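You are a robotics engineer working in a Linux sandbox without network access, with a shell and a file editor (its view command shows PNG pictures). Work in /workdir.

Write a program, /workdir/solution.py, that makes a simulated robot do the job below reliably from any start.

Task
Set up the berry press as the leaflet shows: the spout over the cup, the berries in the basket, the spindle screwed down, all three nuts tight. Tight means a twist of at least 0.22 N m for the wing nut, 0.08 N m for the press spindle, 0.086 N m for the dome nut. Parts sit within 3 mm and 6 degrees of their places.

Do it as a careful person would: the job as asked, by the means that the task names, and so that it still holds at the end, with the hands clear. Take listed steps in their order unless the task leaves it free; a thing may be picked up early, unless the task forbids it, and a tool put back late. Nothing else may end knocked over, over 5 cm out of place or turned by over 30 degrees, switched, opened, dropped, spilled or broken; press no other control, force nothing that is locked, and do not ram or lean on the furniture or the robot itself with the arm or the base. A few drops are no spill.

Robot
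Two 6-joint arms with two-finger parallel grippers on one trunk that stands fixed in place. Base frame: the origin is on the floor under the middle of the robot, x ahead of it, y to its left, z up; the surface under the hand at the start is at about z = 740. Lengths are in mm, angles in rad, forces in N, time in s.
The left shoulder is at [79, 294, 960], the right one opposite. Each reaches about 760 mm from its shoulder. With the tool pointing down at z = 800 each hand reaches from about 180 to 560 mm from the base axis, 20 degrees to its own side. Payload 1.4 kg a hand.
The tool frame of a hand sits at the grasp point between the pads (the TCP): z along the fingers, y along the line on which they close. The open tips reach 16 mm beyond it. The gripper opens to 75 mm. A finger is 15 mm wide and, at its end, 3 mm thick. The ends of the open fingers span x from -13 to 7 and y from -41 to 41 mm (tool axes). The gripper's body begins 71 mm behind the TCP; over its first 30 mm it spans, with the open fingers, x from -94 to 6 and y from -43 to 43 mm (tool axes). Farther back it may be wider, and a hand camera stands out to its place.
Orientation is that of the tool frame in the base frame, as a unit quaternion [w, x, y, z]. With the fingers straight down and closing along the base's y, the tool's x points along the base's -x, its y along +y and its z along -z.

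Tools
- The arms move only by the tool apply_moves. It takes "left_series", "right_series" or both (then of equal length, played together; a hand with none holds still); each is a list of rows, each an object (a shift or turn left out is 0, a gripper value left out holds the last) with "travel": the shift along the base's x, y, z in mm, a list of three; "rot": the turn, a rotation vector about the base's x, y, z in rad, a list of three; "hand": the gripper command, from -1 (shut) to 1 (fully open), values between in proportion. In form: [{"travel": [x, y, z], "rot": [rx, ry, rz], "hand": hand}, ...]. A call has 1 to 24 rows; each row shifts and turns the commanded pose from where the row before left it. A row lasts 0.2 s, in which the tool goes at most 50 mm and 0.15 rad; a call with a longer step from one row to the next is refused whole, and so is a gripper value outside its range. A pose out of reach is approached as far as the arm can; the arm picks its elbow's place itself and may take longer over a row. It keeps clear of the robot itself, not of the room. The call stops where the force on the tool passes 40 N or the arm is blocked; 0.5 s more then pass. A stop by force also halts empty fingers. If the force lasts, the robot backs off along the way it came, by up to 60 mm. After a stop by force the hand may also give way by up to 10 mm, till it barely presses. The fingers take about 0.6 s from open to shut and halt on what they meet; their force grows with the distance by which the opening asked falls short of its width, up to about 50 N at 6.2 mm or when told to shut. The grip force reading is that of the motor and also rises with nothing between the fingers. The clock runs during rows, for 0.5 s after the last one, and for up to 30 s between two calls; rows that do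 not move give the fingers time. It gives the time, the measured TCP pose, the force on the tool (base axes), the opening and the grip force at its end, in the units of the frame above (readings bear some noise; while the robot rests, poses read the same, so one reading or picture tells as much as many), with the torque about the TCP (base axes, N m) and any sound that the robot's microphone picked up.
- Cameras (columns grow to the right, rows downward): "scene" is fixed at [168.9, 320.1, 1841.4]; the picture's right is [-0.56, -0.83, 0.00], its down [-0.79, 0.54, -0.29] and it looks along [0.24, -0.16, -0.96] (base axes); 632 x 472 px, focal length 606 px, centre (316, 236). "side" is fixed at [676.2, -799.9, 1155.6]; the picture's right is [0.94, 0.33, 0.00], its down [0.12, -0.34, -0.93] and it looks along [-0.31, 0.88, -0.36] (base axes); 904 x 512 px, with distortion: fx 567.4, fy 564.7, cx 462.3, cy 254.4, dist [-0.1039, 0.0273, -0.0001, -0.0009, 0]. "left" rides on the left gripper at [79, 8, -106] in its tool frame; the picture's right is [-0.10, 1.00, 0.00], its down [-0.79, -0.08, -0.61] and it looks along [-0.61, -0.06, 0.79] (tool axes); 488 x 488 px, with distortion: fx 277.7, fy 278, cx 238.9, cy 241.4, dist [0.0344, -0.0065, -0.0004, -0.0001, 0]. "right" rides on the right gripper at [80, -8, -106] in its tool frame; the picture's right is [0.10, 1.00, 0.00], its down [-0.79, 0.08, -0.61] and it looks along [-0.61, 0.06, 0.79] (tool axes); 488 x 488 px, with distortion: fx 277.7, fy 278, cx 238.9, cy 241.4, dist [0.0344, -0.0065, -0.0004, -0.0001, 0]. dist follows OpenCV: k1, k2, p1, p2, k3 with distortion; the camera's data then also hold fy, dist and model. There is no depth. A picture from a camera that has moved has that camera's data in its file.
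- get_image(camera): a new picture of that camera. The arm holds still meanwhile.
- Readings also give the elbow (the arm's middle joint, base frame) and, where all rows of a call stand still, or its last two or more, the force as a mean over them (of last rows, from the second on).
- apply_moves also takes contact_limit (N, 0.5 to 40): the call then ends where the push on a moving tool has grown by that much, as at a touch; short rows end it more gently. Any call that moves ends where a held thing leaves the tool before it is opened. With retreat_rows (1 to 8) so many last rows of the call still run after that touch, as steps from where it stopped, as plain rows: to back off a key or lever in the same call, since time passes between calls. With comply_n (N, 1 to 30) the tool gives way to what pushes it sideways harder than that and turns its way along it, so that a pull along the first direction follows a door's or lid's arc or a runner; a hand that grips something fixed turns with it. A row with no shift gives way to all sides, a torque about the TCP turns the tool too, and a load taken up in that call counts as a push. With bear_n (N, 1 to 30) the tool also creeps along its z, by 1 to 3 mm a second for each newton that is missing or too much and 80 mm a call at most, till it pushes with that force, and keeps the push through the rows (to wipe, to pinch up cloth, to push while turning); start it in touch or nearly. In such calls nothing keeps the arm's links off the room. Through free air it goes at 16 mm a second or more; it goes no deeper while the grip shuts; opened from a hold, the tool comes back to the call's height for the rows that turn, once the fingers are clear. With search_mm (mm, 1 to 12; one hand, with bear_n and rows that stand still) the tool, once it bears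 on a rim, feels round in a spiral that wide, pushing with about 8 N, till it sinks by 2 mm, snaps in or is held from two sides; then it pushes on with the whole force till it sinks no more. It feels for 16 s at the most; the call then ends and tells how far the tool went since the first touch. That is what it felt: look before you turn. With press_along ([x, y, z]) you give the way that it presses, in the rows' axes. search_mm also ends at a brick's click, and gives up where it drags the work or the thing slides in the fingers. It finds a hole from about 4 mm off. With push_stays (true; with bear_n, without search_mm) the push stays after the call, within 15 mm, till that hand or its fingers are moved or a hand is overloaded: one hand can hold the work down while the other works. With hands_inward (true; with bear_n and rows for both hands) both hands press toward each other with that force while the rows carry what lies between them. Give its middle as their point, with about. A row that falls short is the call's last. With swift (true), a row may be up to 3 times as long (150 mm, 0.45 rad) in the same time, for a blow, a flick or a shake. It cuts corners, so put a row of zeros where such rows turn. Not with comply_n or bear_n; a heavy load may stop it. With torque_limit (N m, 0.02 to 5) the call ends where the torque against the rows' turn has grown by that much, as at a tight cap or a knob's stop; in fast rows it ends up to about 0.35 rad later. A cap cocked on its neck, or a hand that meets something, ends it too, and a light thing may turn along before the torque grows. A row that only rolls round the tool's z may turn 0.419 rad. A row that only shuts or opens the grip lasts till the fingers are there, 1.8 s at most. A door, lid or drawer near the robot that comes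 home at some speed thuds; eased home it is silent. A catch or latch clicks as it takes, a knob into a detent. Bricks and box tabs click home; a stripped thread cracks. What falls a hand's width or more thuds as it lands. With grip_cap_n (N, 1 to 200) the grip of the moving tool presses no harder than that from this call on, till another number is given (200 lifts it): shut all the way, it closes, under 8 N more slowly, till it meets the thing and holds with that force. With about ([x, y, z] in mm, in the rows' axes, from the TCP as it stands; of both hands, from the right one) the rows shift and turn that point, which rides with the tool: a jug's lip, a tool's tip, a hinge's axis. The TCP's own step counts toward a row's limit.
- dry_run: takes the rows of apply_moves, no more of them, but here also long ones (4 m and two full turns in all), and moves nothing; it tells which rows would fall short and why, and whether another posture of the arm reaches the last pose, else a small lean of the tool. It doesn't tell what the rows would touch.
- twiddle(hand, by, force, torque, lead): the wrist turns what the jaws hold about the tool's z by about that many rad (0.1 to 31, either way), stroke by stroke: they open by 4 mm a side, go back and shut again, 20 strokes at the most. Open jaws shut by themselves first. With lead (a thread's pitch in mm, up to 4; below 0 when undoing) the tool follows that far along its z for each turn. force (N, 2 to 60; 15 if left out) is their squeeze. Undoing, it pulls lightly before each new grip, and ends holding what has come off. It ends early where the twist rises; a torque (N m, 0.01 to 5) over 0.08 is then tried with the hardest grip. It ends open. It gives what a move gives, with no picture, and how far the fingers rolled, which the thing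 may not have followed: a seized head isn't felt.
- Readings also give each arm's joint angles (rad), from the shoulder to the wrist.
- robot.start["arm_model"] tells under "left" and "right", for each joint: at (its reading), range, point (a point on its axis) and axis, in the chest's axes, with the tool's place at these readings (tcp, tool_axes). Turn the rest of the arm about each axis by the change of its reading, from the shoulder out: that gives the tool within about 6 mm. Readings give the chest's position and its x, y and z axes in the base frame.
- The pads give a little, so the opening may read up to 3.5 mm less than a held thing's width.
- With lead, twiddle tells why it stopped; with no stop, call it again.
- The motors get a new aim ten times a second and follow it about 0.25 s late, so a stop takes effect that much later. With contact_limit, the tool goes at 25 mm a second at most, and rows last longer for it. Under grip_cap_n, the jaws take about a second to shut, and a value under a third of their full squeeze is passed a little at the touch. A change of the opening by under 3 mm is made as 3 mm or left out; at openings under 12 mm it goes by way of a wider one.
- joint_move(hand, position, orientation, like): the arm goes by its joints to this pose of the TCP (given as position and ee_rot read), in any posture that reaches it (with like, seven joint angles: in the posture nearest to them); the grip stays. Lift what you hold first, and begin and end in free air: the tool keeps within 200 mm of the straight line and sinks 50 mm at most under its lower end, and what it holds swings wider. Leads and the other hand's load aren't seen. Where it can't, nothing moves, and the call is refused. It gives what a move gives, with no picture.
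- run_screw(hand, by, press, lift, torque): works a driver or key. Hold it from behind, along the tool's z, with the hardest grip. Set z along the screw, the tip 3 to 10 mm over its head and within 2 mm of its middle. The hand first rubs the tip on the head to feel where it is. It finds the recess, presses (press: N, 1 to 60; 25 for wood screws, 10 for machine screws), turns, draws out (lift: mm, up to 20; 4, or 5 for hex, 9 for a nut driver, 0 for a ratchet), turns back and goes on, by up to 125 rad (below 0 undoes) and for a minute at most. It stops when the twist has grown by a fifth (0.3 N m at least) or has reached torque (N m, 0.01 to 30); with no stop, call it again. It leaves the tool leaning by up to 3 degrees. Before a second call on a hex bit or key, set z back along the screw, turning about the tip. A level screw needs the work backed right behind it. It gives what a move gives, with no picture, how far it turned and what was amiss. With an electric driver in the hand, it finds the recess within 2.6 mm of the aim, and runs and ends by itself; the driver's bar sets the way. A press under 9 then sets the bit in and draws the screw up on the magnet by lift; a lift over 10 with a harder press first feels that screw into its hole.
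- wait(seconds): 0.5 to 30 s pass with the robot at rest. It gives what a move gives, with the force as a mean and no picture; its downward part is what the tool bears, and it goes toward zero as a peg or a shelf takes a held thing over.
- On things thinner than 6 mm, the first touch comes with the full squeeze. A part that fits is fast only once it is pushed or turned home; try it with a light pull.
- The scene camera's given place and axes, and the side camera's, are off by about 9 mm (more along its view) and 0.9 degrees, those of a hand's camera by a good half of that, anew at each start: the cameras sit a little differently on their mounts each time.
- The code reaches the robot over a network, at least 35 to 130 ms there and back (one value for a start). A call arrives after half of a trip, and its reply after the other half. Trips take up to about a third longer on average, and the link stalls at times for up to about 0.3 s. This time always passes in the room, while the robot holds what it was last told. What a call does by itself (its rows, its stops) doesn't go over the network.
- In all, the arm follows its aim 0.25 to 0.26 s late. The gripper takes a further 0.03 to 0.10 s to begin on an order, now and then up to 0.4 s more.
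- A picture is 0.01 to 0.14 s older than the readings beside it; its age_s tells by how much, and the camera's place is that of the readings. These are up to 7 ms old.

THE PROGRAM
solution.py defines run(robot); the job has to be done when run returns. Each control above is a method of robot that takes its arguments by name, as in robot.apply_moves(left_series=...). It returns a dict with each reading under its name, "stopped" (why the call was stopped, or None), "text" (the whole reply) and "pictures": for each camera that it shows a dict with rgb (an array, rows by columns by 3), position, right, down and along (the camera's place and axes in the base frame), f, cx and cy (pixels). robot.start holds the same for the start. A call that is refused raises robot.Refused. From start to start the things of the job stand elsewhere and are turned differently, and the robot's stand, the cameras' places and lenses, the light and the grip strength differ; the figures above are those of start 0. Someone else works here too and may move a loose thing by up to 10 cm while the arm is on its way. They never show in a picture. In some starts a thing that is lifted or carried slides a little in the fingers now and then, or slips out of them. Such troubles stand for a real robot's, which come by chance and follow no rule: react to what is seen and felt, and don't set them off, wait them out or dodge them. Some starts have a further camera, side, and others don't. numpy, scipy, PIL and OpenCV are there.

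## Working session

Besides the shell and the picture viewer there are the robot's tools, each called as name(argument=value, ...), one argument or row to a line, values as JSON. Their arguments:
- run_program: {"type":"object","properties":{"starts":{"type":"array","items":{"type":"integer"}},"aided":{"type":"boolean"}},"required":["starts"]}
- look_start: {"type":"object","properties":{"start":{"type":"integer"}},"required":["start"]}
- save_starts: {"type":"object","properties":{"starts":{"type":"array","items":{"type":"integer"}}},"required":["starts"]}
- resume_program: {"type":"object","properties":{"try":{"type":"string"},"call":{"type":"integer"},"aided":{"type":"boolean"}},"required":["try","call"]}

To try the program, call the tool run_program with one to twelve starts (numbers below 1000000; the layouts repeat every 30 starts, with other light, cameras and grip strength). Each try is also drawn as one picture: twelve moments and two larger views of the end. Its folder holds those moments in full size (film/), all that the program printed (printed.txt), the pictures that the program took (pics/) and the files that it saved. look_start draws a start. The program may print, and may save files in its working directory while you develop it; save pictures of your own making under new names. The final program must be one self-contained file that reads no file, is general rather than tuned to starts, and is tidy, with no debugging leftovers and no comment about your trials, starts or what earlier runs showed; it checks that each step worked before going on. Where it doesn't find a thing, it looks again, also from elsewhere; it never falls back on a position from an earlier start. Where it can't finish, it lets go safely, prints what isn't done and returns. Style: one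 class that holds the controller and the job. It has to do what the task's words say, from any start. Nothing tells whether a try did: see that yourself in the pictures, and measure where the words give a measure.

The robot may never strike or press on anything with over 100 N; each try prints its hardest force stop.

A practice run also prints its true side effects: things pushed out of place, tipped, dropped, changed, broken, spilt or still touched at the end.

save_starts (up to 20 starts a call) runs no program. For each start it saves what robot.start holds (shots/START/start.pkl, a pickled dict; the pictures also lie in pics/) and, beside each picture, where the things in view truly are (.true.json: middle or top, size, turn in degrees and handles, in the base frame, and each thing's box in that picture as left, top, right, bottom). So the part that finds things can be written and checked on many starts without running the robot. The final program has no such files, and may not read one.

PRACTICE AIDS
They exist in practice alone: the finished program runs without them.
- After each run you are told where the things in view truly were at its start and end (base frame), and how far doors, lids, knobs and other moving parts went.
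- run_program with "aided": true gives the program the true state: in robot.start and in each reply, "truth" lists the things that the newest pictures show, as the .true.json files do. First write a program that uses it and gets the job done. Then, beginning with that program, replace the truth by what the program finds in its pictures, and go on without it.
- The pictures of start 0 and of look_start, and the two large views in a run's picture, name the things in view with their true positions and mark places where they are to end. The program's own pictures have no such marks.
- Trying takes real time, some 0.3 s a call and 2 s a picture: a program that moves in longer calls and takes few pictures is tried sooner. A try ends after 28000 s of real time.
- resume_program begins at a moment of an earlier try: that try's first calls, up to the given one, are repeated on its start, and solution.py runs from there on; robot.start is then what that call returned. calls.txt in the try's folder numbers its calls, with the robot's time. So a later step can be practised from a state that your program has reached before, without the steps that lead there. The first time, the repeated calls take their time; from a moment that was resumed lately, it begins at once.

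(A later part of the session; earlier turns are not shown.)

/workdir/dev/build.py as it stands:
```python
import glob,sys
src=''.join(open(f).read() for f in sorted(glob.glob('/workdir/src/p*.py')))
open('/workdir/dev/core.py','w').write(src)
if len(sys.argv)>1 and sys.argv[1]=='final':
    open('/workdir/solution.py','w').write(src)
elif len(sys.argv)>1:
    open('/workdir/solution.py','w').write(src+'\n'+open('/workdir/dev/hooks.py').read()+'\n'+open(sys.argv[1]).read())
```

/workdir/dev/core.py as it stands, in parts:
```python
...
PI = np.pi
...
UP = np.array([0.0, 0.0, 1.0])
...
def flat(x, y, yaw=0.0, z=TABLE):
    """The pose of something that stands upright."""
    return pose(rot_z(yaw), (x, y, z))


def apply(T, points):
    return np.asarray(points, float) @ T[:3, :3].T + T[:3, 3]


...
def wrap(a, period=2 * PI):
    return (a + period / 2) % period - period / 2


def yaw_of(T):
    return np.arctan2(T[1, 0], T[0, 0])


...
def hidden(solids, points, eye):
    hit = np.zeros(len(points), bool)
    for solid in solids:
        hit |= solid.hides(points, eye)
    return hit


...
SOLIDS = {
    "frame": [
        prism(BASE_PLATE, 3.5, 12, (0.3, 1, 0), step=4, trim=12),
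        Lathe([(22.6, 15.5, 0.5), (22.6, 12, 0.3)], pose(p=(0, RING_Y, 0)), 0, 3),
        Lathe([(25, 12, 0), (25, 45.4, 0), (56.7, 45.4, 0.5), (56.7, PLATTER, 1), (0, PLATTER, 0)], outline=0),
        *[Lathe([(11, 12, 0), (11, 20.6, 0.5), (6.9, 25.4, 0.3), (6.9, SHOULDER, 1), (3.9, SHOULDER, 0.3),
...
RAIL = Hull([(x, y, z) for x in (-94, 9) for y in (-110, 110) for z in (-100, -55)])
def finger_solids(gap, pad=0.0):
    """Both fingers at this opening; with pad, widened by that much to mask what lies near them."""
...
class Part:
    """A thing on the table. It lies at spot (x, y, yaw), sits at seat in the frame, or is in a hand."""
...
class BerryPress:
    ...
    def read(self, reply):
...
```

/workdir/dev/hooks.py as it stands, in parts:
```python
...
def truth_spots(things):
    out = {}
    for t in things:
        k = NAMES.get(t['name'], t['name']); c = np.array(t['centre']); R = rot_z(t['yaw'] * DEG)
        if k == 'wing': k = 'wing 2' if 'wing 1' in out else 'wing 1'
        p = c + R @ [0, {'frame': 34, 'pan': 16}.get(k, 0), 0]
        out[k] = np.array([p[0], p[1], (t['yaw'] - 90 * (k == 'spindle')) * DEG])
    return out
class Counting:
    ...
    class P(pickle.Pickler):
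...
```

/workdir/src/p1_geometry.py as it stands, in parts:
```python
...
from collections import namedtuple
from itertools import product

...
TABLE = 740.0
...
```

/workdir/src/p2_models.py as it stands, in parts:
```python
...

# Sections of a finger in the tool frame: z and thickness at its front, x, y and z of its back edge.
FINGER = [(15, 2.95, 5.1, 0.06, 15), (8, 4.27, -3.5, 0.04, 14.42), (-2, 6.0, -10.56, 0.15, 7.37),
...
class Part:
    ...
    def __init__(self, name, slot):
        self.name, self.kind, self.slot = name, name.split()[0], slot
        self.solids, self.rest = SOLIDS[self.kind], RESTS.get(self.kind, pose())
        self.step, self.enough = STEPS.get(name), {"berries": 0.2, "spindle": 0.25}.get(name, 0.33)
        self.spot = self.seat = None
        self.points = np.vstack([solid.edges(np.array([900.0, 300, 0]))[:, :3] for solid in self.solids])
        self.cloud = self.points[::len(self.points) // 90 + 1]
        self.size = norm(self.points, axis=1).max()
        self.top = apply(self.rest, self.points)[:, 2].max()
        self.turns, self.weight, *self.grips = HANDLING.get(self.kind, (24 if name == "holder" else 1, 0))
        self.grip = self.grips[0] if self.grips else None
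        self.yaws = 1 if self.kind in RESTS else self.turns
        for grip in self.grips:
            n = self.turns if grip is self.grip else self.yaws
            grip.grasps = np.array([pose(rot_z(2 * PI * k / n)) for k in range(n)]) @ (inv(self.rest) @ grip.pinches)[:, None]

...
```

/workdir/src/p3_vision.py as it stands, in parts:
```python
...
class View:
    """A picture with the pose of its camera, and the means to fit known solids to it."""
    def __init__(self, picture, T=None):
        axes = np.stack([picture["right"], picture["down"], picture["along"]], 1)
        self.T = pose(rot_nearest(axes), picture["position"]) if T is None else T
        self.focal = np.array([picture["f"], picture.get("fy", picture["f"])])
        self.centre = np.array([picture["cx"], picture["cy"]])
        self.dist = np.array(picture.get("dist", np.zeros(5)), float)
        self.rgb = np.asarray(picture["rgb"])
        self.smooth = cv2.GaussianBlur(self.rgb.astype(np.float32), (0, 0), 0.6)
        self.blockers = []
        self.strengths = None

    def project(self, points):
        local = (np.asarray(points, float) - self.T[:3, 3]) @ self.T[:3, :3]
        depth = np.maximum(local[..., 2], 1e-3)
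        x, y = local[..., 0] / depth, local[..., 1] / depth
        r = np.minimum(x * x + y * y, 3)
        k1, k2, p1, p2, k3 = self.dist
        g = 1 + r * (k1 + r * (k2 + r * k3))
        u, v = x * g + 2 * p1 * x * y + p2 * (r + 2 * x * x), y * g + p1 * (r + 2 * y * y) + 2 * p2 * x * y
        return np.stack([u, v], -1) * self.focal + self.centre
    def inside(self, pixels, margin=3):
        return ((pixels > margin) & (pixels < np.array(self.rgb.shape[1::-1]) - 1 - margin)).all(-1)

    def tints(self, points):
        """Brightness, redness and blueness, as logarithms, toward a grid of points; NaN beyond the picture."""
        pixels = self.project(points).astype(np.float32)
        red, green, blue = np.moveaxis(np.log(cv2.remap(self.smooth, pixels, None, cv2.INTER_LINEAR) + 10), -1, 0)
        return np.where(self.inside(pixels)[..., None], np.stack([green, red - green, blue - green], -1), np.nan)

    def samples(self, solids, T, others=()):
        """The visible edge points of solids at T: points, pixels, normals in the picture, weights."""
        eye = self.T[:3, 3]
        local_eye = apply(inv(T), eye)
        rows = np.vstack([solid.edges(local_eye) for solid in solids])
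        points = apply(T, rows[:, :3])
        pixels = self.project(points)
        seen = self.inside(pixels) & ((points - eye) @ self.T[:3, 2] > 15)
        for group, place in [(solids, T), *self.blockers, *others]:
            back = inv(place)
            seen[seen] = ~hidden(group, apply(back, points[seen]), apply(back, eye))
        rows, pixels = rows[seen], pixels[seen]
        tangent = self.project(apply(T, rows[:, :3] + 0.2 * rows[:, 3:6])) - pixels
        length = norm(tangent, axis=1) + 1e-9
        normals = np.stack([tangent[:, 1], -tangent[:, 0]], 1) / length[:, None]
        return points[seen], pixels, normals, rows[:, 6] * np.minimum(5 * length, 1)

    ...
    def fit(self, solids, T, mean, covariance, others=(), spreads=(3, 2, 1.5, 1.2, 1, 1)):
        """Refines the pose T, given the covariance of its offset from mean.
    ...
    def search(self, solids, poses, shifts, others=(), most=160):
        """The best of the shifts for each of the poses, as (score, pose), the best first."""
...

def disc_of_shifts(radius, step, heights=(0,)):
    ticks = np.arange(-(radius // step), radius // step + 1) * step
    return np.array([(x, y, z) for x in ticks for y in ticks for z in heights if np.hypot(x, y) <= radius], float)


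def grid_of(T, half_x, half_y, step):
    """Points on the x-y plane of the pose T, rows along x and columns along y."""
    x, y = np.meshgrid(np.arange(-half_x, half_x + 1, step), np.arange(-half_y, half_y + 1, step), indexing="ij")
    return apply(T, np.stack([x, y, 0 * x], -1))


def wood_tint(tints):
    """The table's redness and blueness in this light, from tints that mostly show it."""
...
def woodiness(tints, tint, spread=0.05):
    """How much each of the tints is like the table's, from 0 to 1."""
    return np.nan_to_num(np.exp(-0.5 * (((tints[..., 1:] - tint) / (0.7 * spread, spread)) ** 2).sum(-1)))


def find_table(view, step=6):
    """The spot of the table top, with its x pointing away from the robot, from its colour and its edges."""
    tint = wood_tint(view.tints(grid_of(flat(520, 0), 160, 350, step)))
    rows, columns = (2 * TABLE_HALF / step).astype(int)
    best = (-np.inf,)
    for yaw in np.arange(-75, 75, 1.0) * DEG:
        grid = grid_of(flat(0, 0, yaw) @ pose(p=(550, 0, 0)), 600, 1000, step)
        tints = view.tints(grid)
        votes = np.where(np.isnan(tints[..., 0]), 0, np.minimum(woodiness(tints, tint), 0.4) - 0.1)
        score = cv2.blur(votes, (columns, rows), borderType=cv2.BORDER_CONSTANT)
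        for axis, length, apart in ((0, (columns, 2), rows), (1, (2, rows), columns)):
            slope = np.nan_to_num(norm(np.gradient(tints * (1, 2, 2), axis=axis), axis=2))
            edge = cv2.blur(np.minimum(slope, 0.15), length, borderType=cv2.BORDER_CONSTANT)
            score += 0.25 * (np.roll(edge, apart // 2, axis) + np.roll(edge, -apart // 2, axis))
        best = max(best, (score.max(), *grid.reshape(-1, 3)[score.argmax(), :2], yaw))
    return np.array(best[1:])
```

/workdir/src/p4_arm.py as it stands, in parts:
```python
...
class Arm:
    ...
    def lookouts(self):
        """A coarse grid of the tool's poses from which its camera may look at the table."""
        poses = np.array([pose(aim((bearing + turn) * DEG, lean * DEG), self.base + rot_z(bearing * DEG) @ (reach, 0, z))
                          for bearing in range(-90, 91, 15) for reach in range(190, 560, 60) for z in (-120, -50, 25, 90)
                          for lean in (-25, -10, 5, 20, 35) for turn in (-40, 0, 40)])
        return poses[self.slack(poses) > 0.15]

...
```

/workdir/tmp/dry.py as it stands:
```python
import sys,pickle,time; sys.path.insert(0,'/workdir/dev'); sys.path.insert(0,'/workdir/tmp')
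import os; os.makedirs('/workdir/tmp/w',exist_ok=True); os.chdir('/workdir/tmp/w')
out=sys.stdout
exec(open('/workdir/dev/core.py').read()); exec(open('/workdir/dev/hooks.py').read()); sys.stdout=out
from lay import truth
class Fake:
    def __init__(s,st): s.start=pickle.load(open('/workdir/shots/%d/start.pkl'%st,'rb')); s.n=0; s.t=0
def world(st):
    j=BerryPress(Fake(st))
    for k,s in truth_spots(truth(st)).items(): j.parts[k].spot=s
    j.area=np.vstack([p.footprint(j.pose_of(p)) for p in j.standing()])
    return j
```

```bash
cd /workdir
sed -i 's/for bearing in range(-90, 91, 15) for reach/for bearing in np.arange(-60, 91, 15) * self.side for reach/' src/p4_arm.py
python3 - <<'E'
p='/workdir/src/p3_vision.py'; s=open(p).read()
s=s.replace('''def find_table(view''','''def contrasts(tints):
    """A grid of tints less those of the bare table round each."""
    weights = woodiness(tints, wood_tint(tints))[..., None] + 1e-9
    sums = np.dstack([np.nan_to_num(tints) * weights, weights])
    sums = cv2.resize(cv2.GaussianBlur(sums[::2, ::2], (0, 0), 6), sums.shape[1::-1]) + 0.01 * sums.sum((0, 1)) / weights.sum()
    return tints - sums[..., :3] / sums[..., 3:]


def find_table(view''')
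open(p,'w').write(s)
E
python3 dev/build.py; cat > tmp/sv.py <<'E'
exec(open('/workdir/tmp/dry.py').read())
import glob
def load(run):
    d=pickle.load(open(run+'/survey.pkl','rb')); out=[]
    allth={}
    for v in d['views']:
        for t in v['truth']: allth[t['name'],tuple(np.round(np.array(t['centre'])/8))]=t
    for v in d['views']:
        T=v['T']; w=View(dict(right=T[:3,0],down=T[:3,1],along=T[:3,2],position=T[:3,3],f=v['focal'][0],fy=v['focal'][1],cx=v['centre'][0],cy=v['centre'][1],dist=v['dist'],rgb=v['rgb']),T)
        if v['arm']: w.blockers=[(finger_solids(v['gap'],1.2)+[RAIL],v['tool'])]
        w.kind,w.table,w.arm,w.tool=v['kind'],v['table'],v['arm'],v['tool']
        w.truth=[(k.split()[0],s) for k,s in truth_spots(v['truth']).items()]
        w.all=[(k.split()[0],s) for t in allth.values() for k,s in truth_spots([t]).items()]
        out.append(w)
    return out
RUNS=sorted(glob.glob('/workdir/runs/*/survey.pkl')); RUNS=[r[:-11] for r in RUNS]
PARTS={k:Part(k,None) for k in SOLIDS}
E
cat > tmp/t3.py <<'E'
exec(open('/workdir/tmp/sv.py').read())
rec=[]
for run in RUNS:
  for i,v in enumerate(load(run)):
    G=grid_of(v.table,320,600,2); C=None
    for k,s in v.truth:
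        p=PARTS[k]; T0=flat(*s)@p.rest
        if not v.inside(v.project(T0[:3,3]),25) : continue
        yaws=np.arange(0,2*PI,0.17) if k=='spindle' else [0,0.03,-0.03] if p.size>90 else [0]
        f=v.search(p.solids,[flat(*s+(0,0,y))@p.rest for y in yaws],disc_of_shifts(30 if v.kind=='scene' else 16,2))
        if not f: continue
        T,_,share=v.fit(p.solids,f[0][1],f[0][1],np.diag([4,4,3,.005,.005,.1 if p.yaws<24 else .001])**2)
        if C is None: C=contrasts(v.tints(G))
        near=norm(G-T[:3,3],axis=2)<p.size*3+10; P=G[near]-UP; eye=v.T[:3,3]
        m=hidden(p.solids,apply(inv(T),P),apply(inv(T),eye)); n0=m.sum()
        for sol,pl in v.blockers: m[m]=~hidden(sol,apply(inv(pl),P[m]),apply(inv(pl),eye))
        c=C[near][m]; c=c[np.isfinite(c[:,0])]
        if len(c)<0.8*n0 or len(c)<10: continue
        rec.append(dict(run=run[-11:],i=i,kind=k,view=v.kind,share=share,score=f[0][0],res=norm(T[:3,3]-eye)/v.focal[0],c=c[::len(c)//300+1].astype(np.float32),T=T,off=(T@inv(p.rest))[:2,3]-s[:2],dyaw=wrap(yaw_of(T@inv(p.rest))-s[2])))
pickle.dump(rec,open('/workdir/tmp/rec.pkl','wb'))
for k in SOLIDS:
    R=[r for r in rec if r['kind']==k]
    if not R: continue
    sh=np.array([r['share'] for r in R]); good=[r for r in R if r['share']>np.percentile(sh,15)]
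    M=np.array([r['c'].mean(0) for r in good]); A=np.vstack([r['c'] for r in good])
    print('%8s n %3d share'%(k,len(R)),np.percentile(sh,[5,25,50,90]),'mean',M.mean(0),'sd of means',M.std(0),'px sd',A.std(0))
E
time python3 tmp/t3.py
```

```text
   frame n 150 share [0.52 0.68 0.71 0.76] mean [-0.66  0.52  0.16] sd of means [0.09 0.07 0.03] px sd [0.35 0.28 0.08]
     cup n 105 share [0.47 0.67 0.71 0.76] mean [-0.1  -0.12  0.25] sd of means [0.08 0.02 0.03] px sd [0.22 0.05 0.08]
     pan n 134 share [0.36 0.55 0.61 0.69] mean [ 0.   -0.12  0.21] sd of means [0.15 0.02 0.03] px sd [0.3  0.06 0.09]
    disc n  97 share [0.25 0.6  0.7  0.76] mean [-0.14  0.07 -0.11] sd of means [0.08 0.02 0.02] px sd [0.22 0.05 0.06]
  basket n 137 share [0.33 0.61 0.68 0.77] mean [-0.17 -0.03  0.08] sd of means [0.08 0.02 0.03] px sd [0.29 0.05 0.09]
 berries n 109 share [0.3  0.43 0.55 0.71] mean [-0.52  0.43  0.38] sd of means [0.14 0.08 0.07] px sd [0.28 0.14 0.12]
   plate n  92 share [0.56 0.64 0.7  0.82] mean [ 0.11 -0.12  0.22] sd of means [0.11 0.02 0.04] px sd [0.3  0.06 0.1 ]
    yoke n 114 share [0.51 0.73 0.82 0.88] mean [-0.79  0.56  0.05] sd of means [0.13 0.07 0.04] px sd [0.34 0.2  0.15]
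    wing n 232 share [0.33 0.66 0.71 0.78] mean [-0.44  0.13 -0.39] sd of means [0.14 0.04 0.11] px sd [0.3  0.09 0.25]
 spindle n 121 share [0.29 0.43 0.52 0.63] mean [-0.12 -0.06  0.14] sd of means [0.1  0.03 0.03] px sd [0.29 0.07 0.11]
  handle n 116 share [0.42 0.74 0.78 0.86] mean [-0.77 -0.04  0.14] sd of means [0.11 0.02 0.04] px sd [0.33 0.06 0.11]
    dome n 108 share [0.39 0.69 0.75 0.81] mean [-0.41  0.14 -0.42] sd of means [0.07 0.02 0.08] px sd [0.28 0.08 0.25]
 leaflet n  18 share [0.46 0.57 0.62 0.81] mean [ 0.22 -0.04  0.24] sd of means [0.07 0.01 0.01] px sd [0.45 0.19 0.05]
  holder n 118 share [0.68 0.82 0.86 0.9 ] mean [-0.9   0.25  0.08] sd of means [0.07 0.03 0.03] px sd [0.36 0.1  0.13]
real	3m4.097s
user	4m19.202s
sys	0m3.326s
```

```bash
cd /workdir && python3 - <<'E'
p='/workdir/src/p2_models.py'; s=open(p).read()
s=s.replace('''# Sections of a finger''','''# How much brighter, redder and bluer than the table each kind of thing is on the whole, as logarithms.
STEEL, BRASS = (0, -0.12, 0.22), (-0.43, 0.135, -0.4)
TINTS = {"frame": (-0.66, 0.52, 0.16), "cup": (-0.1, -0.12, 0.25), "pan": STEEL, "disc": (-0.14, 0.07, -0.11),
         "basket": (-0.17, -0.03, 0.08), "berries": (-0.52, 0.43, 0.38), "plate": STEEL, "yoke": (-0.79, 0.56, 0.05),
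         "wing": BRASS, "spindle": (-0.12, -0.06, 0.14), "handle": (-0.77, -0.04, 0.14), "dome": BRASS,
         "leaflet": (0.22, -0.04, 0.24), "holder": (-0.9, 0.25, 0.08)}

# Sections of a finger''')
s=s.replace('''        self.top = apply(self.rest, self.points)[:, 2].max()
''','''        self.top = apply(self.rest, self.points)[:, 2].max()
        self.radius = norm(apply(self.rest, self.points)[:, :2], axis=1).max()
        self.tint = np.array(TINTS[self.kind])
''')
open(p,'w').write(s)
p='/workdir/src/p3_vision.py'; s=open(p).read()
s=s.replace('''from itertools import''','''from copy import copy
from itertools import''')
s=s.replace('''        self.strengths = None

''','''        self.strengths = None

    def coarser(self, factor):
        """The same view with pixels that are this many times as large."""
        view = copy(self)
        view.smooth = cv2.resize(self.smooth, None, fx=1 / factor, fy=1 / factor, interpolation=cv2.INTER_AREA)
        view.focal, view.centre, view.strengths = self.focal / factor, (self.centre + 0.5) / factor - 0.5, None
        return view

''',1)
s=s.replace("np.array(self.rgb.shape[1::-1])","np.array(self.smooth.shape[1::-1])")
s=s.replace('''    def samples(self, solids, T, others=()):''','''    def behind(self, things, points):
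        """Which of the points are hidden by any of the things, given as (solids, pose)."""
        hit = np.zeros(points.shape[:-1], bool)
        for solids, T in things:
            back = inv(T)
            hit[~hit] = hidden(solids, apply(back, points[~hit]), apply(back, self.T[:3, 3]))
        return hit

    def samples(self, solids, T, others=()):''')
s=s.replace('''        for group, place in [(solids, T), *self.blockers, *others]:
            back = inv(place)
            seen[seen] = ~hidden(group, apply(back, points[seen]), apply(back, eye))
''','''        seen[seen] = ~self.behind([(solids, T), *self.blockers, *others], points[seen])
''')
s=s.replace('''

def disc_of_shifts''','''
    def judge(self, part, T, others):
        """How well the colours in and round a part's outline fit it at the pose T."""
        eye, corners = self.T[:3, 3], apply(T, part.points)
        shadow = eye + (corners - eye) * ((eye[2] - TABLE) / np.maximum(eye[2] - corners[:, 2:], 0.4 * (eye[2] - TABLE)))
        low, high = shadow.min(0)[:2], shadow.max(0)[:2]
        step = max(1.0, (high - low).max() / 70)
        grid = grid_of(flat(*(low + high) / 2, z=TABLE - 1), *(high - low) / 2 + 30 * step, step)
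        tints = self.tints(grid)
        inside, clear = self.behind([(part.solids, T)], grid), np.isfinite(tints[..., 0])
        near = cv2.distanceTransform(np.uint8(~inside), cv2.DIST_L2, 3) * step < 8 + 0.1 * part.radius + 6
        clear[near] &= ~self.behind([*self.blockers, *others], grid[near])
        body, rim = inside & clear, near & ~inside & clear
        if body.sum() < 20 or rim.sum() < 20:
            return None
        contrast = contrasts(tints)
        alike = likeness(contrast, part.tint)
        stray = norm((contrast[body].mean(0) - part.tint) / ((0.13, 0.022, 0.03) + (0, 0.12, 0.17) * np.abs(part.tint)))
        return stray, alike[body].mean(), alike[rim].sum() / body.sum(), woodiness(contrast[rim], 0, 0.08).mean(), body.sum() / inside.sum()


def disc_of_shifts''')
s=s.replace('''def find_table(view''','''def likeness(contrast, tint):
    """How likely each contrast is to come from a thing of this tint, rather than from the table or something else."""
    spread, grain = (0.35, 0.045, 0.06) + (0, 0.35, 0.4) * np.abs(tint), np.array([0.15, 0.025, 0.035])
    own = np.exp(-0.5 * (((contrast - tint) / spread) ** 2).sum(-1))
    table = np.exp(-0.5 * ((contrast / grain) ** 2).sum(-1)) * (spread / grain).prod()
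    return np.nan_to_num(own / (own + table + 0.03))


def find_table(view''')
open(p,'w').write(s)
p='/workdir/src/p1_geometry.py'; s=open(p).read()
s=s.replace('''from itertools import''','''from copy import copy
from itertools import''')
open(p,'w').write(s)
E
python3 dev/build.py; cat > tmp/t4.py <<'E'
exec(open('/workdir/tmp/sv.py').read())
def blobs(view, grid, contrast, part, others):
    scale = max(0.45 * min(part.radius, 25 + 0.25 * part.radius), 4) / 3
    alike = likeness(contrast, part.tint).astype(np.float32)
    response = cv2.GaussianBlur(alike, (0, 0), scale) - 0.8 * cv2.GaussianBlur(alike, (0, 0), 2.5 * scale)
    peaks = (response == cv2.dilate(response, np.ones((int(5 * scale) | 1,) * 2))) & (response > 0.1)
    points, r = grid[peaks][np.argsort(-response[peaks])], np.sort(response[peaks])[::-1]
    ok = ~view.behind([*view.blockers, *others], points)
    eye = view.T[:3, 3]
    return (eye + (points[ok] - eye) * (1 - 0.4 * part.top / (eye[2] - TABLE)))[:4], r[ok]
def match(view, part, p, others):
    grain = norm(p - view.T[:3, 3]) / view.focal[0]
    step = max(part.radius / 20, 1.2, grain)
    yaws = np.arange(0, 2 * PI / part.yaws, min(2 * step / part.radius, 0.25)) if part.yaws < 24 else [0]
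    coarse = view.coarser(max(step / grain / 1.3, 1))
    found = coarse.search(part.solids, [flat(*p[:2], y) @ part.rest for y in yaws], disc_of_shifts(0.6 * part.radius + 8, step), others, 100)
    if not found: return None
    T = found[0][1]; cov = np.diag([5, 5, 3, .01, .01, .1 if part.yaws < 24 else .001]) ** 2
    T1 = coarse.fit(part.solids, T, T, cov, others, (2, 1.5, 1))[0]
    T, _, share = view.fit(part.solids, T1, T, cov, others)
    return T, share, found[0][0], grain
rec=[]
half=int(sys.argv[1])
for run in RUNS[half::2]:
  for i,v in enumerate(load(run)):
    t0=time.time()
    G=grid_of(v.table,330,610,3); C=contrasts(v.tints(G))
    for k,p in PARTS.items():
        big=[(PARTS[a].solids,flat(*s)) for a,s in v.all if a in('frame','leaflet')]
        if k in ('frame','leaflet'):
            if v.kind!='scene' and i%5: continue
            big=[]
        for n,(pt,r) in enumerate(zip(*blobs(v,G,C,p,big))):
            m=match(v,p,pt,big)
            if m is None: continue
            T,share,score,grain=m; f=v.judge(p,T,big)
            if f is None: continue
            S=T@inv(p.rest)
            d,a,s=min(((norm(S[:2,3]-s[:2]),a,s) for a,s in v.all),key=lambda x:x[0])
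            rec.append(dict(run=run[-11:],i=i,kind=k,view=v.kind,n=n,resp=r,share=share,score=score,res=grain,f=f,T=T,d=d,near=a,dyaw=wrap(yaw_of(S)-s[2],2*PI/p.yaws),spot=S[:2,3]))
    print(run[-11:],i,v.kind,round(time.time()-t0,1),len(rec),flush=True)
pickle.dump(rec,open('/workdir/tmp/cand%d.pkl'%half,'wb'))
E
export OMP_NUM_THREADS=1 OPENBLAS_NUM_THREADS=1; (python3 tmp/t4.py 0 > tmp/l0.txt 2>&1 & python3 tmp/t4.py 1 > tmp/l1.txt 2>&1 & sleep 100); cat tmp/l0.txt | head -40
```

```text
/041_start1 0 scene 13.1 56
/041_start1 1 cal 8.0 95
/041_start1 2 cal 9.3 141
/041_start1 3 cal 10.2 188
/041_start1 4 cal 10.2 234
/041_start1 5 cal 12.0 288
/041_start1 6 cal 9.0 334
/041_start1 7 sweep 9.0 374
/041_start1 8 sweep 9.8 415
```

```bash
cd /workdir && pkill -f t4.py; python3 - <<'E'
s=open('tmp/t4.py').read()
s=s.replace("    t0=time.time()\n","    t0=time.time()\n    if not (v.kind=='scene' or i in (2,7,8,9,11,13,16,17,18,19)): continue\n")
s=s.replace("flush=True)\npickle.dump","flush=True)\n  pickle.dump")
open('tmp/t4.py','w').write(s)
E
export OMP_NUM_THREADS=1 OPENBLAS_NUM_THREADS=1; (python3 tmp/t4.py 0 > tmp/l0.txt 2>&1 & python3 tmp/t4.py 1 > tmp/l1.txt 2>&1 & sleep 570); tail -1 tmp/l0.txt tmp/l1.txt 2>/dev/null || tail -n1 tmp/l0.txt
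```

```text
044_start51 7 sweep 9.2 2586
```

```bash
cd /workdir && sleep 200; tail -n1 tmp/l0.txt; cat > tmp/t5.py <<'E'
import pickle,numpy as np
np.set_printoptions(precision=2,suppress=True,linewidth=200)
rec=sum([pickle.load(open('/workdir/tmp/cand%d.pkl'%h,'rb')) for h in (0,1)],[])
for r in rec: r['ok']=r['near']==r['kind'] and r['d']<(35 if r['view']=='scene' else 20) and (abs(r['dyaw'])<0.25 or r['kind']=='spindle')
if __name__=='__main__':
  print('resp n share stray fill spill wood vis')
  for k in sorted(set(r['kind'] for r in rec)):
    for ok in (True,False):
        R=[r for r in rec if r['kind']==k and r['ok']==ok]
        if not R: continue
        X=np.array([[r['resp'],r['n'],r['share'],*r['f']] for r in R])
        print('%8s %5s %3d'%(k,ok,len(R)),*[np.percentile(X[:,i],[5,50,95]) for i in range(7)])
E
python3 tmp/t5.py
```

```text
044_start58 19 close 7.9 3373
resp n share stray fill spill wood vis
  basket  True  24 [0.28 0.44 0.5 ] [0. 1. 3.] [0.48 0.76 0.82] [0.79 1.44 3.04] [0.25 0.36 0.53] [0.1  0.2  0.45] [0.65 0.83 0.89]
  basket False 549 [0.15 0.36 0.47] [0. 1. 3.] [0.04 0.16 0.38] [0.86 2.36 6.59] [0.08 0.27 0.64] [0.04 0.12 0.43] [0.25 0.65 0.9 ]
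 berries  True  53 [0.47 0.53 0.59] [0.  0.  1.4] [0.38 0.59 0.73] [0.32 1.01 2.18] [0.83 0.94 0.95] [0.13 0.19 0.26] [0.62 0.74 0.82]
 berries False 481 [0.11 0.42 0.51] [0. 1. 3.] [0.09 0.32 0.55] [2.49 5.06 8.54] [0.04 0.33 0.8 ] [0.01 0.13 0.38] [0.27 0.65 0.86]
     cup  True  49 [0.46 0.54 0.61] [0. 0. 2.] [0.52 0.73 0.79] [0.18 0.68 1.57] [0.74 0.92 0.96] [0.05 0.15 0.25] [0.72 0.82 0.87]
     cup False 521 [0.3  0.47 0.57] [0. 1. 3.] [0.06 0.22 0.49] [1.2  2.96 4.99] [0.1  0.53 0.91] [0.03 0.3  0.77] [0.25 0.58 0.9 ]
    disc  True  43 [0.38 0.52 0.58] [0.  0.  1.9] [0.4  0.71 0.77] [0.21 1.08 1.89] [0.43 0.73 0.87] [0.05 0.1  0.21] [0.87 0.93 0.95]
    disc False 579 [0.13 0.25 0.46] [0. 2. 3.] [0.08 0.22 0.46] [1.21 3.2  9.82] [0.04 0.12 0.61] [0.03 0.08 0.54] [0.43 0.76 0.95]
    dome  True  63 [0.45 0.51 0.54] [0. 0. 3.] [0.62 0.74 0.83] [0.28 1.33 2.42] [0.71 0.84 0.92] [0.05 0.11 0.28] [0.87 0.91 0.95]
    dome False 562 [0.24 0.44 0.52] [0. 2. 3.] [0.11 0.39 0.72] [0.54 4.68 8.97] [0.01 0.46 0.86] [0.01 0.38 1.52] [0.29 0.69 0.93]
   frame  True  29 [0.43 0.45 0.46] [0. 1. 2.] [0.68 0.74 0.77] [0.76 1.12 4.47] [0.74 0.94 0.95] [0.02 0.04 0.07] [0.72 0.82 0.86]
   frame False  31 [0.27 0.35 0.44] [1. 2. 3.] [0.17 0.3  0.57] [ 1.53  8.31 10.63] [0.06 0.14 0.88] [0.01 0.04 0.13] [0.23 0.48 0.88]
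  handle  True  59 [0.27 0.45 0.5 ] [0. 0. 2.] [0.67 0.8  0.89] [0.33 1.15 3.47] [0.66 0.83 0.91] [0.05 0.16 0.29] [0.86 0.9  0.93]
  handle False 472 [0.14 0.34 0.51] [0. 1. 3.] [0.15 0.25 0.46] [3.37 5.6  7.47] [0.05 0.28 0.59] [0.09 0.49 1.2 ] [0.32 0.55 0.88]
  holder  True  71 [0.4  0.49 0.53] [0. 0. 0.] [0.72 0.87 0.92] [0.33 1.01 4.89] [0.64 0.82 0.86] [0.01 0.02 0.08] [0.8  0.9  0.94]
  holder False 420 [0.12 0.22 0.4 ] [0. 1. 3.] [0.13 0.27 0.51] [3.36 6.94 9.03] [0.01 0.15 0.5 ] [0.   0.04 0.26] [0.38 0.74 0.92]
 leaflet  True  19 [0.33 0.39 0.42] [0. 0. 2.] [0.34 0.56 0.65] [0.98 1.32 1.76] [0.76 0.8  0.82] [0.09 0.15 0.21] [0.39 0.47 0.73]
 leaflet False  41 [0.25 0.33 0.4 ] [0. 2. 3.] [0.16 0.26 0.44] [1.76 3.55 9.02] [0.05 0.25 0.72] [0.06 0.14 0.26] [0.28 0.44 0.65]
     pan  True  36 [0.49 0.57 0.58] [0.  0.  1.5] [0.51 0.63 0.74] [0.18 1.34 2.98] [0.75 0.87 0.92] [0.05 0.08 0.25] [0.68 0.86 0.89]
     pan False 444 [0.19 0.45 0.56] [0. 1. 3.] [0.11 0.22 0.58] [0.88 3.12 5.19] [0.07 0.41 0.83] [0.01 0.17 0.5 ] [0.28 0.62 0.92]
   plate  True  59 [0.44 0.57 0.61] [0. 0. 2.] [0.6  0.71 0.88] [0.64 1.74 2.8 ] [0.62 0.82 0.92] [0.02 0.06 0.19] [0.71 0.91 0.95]
   plate False 500 [0.25 0.46 0.57] [0. 2. 3.] [0.11 0.22 0.51] [0.41 2.56 5.09] [0.08 0.65 0.93] [0.04 0.43 0.92] [0.22 0.52 0.89]
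 spindle  True  29 [0.23 0.34 0.51] [0. 1. 3.] [0.38 0.48 0.73] [0.38 1.04 2.34] [0.48 0.68 0.78] [0.13 0.25 0.43] [0.75 0.88 0.94]
 spindle False 506 [0.17 0.45 0.52] [0. 1. 3.] [0.16 0.29 0.47] [0.81 2.42 4.36] [0.09 0.56 0.9 ] [0.14 0.87 1.59] [0.27 0.53 0.83]
    wing  True  94 [0.34 0.43 0.52] [0.   1.   2.35] [0.61 0.73 0.79] [0.38 1.27 3.18] [0.68 0.84 0.9 ] [0.07 0.13 0.25] [0.87 0.91 0.94]
    wing False 492 [0.14 0.36 0.49] [0. 2. 3.] [0.14 0.33 0.59] [ 0.94  5.51 10.58] [0.01 0.29 0.77] [0.02 0.3  1.93] [0.32 0.65 0.92]
    yoke  True 110 [0.29 0.35 0.43] [0. 1. 2.] [0.54 0.84 0.89] [0.61 1.37 2.91] [0.59 0.76 0.82] [0.07 0.13 0.29] [0.67 0.8  0.84]
    yoke False 216 [0.11 0.22 0.43] [0. 1. 3.] [0.11 0.28 0.68] [1.53 7.67 9.48] [0.   0.09 0.73] [0.02 0.13 0.43] [0.36 0.7  0.86]
```

```bash
cd /workdir && wc -l src/*.py dev/*.py && ls tmp | head -80
```

```text
   236 src/p1_geometry.py
   185 src/p2_models.py
   218 src/p3_vision.py
   136 src/p4_arm.py
   241 src/p5_control.py
   203 src/p6_plan.py
   211 src/p7_handle.py
   110 src/p8_screw.py
   123 src/p9_drag.py
    48 src/pa_survey.py
    48 src/pb_job.py
     7 dev/build.py
    59 dev/cal_finger.py
    27 dev/cal_frame.py
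    64 dev/cal_parts.py
  1759 dev/core.py
    67 dev/ex.py
   175 dev/geo.py
   104 dev/hooks.py
    20 dev/mount.py
    13 dev/ovs.py
     9 dev/sheet.py
    32 dev/t_a.py
    14 dev/t_b.py
    45 dev/t_drag.py
    22 dev/t_drag2.py
    17 dev/t_dry.py
    13 dev/t_env.py
    34 dev/t_s.py
    31 dev/t_sysid.py
    24 dev/vis.py
  4295 total
a.jpg
a.png
b.png
body.pkl
body.py
c.png
cand0.pkl
cand1.pkl
dry.py
far.py
far2.py
finger_cal.pkl
frame_cal.pkl
l0.txt
l1.txt
lay.png
lay.py
names.py
parts_cal.pkl
pl.py
pl2.py
reach.py
reach2.py
rec.pkl
rect.py
sc0.png
sc1.png
sc2.png
sc3.png
sc4.png
stiff.py
sv.py
t1.py
t2.py
t3.py
t4.py
t5.py
tables.pkl
w
```

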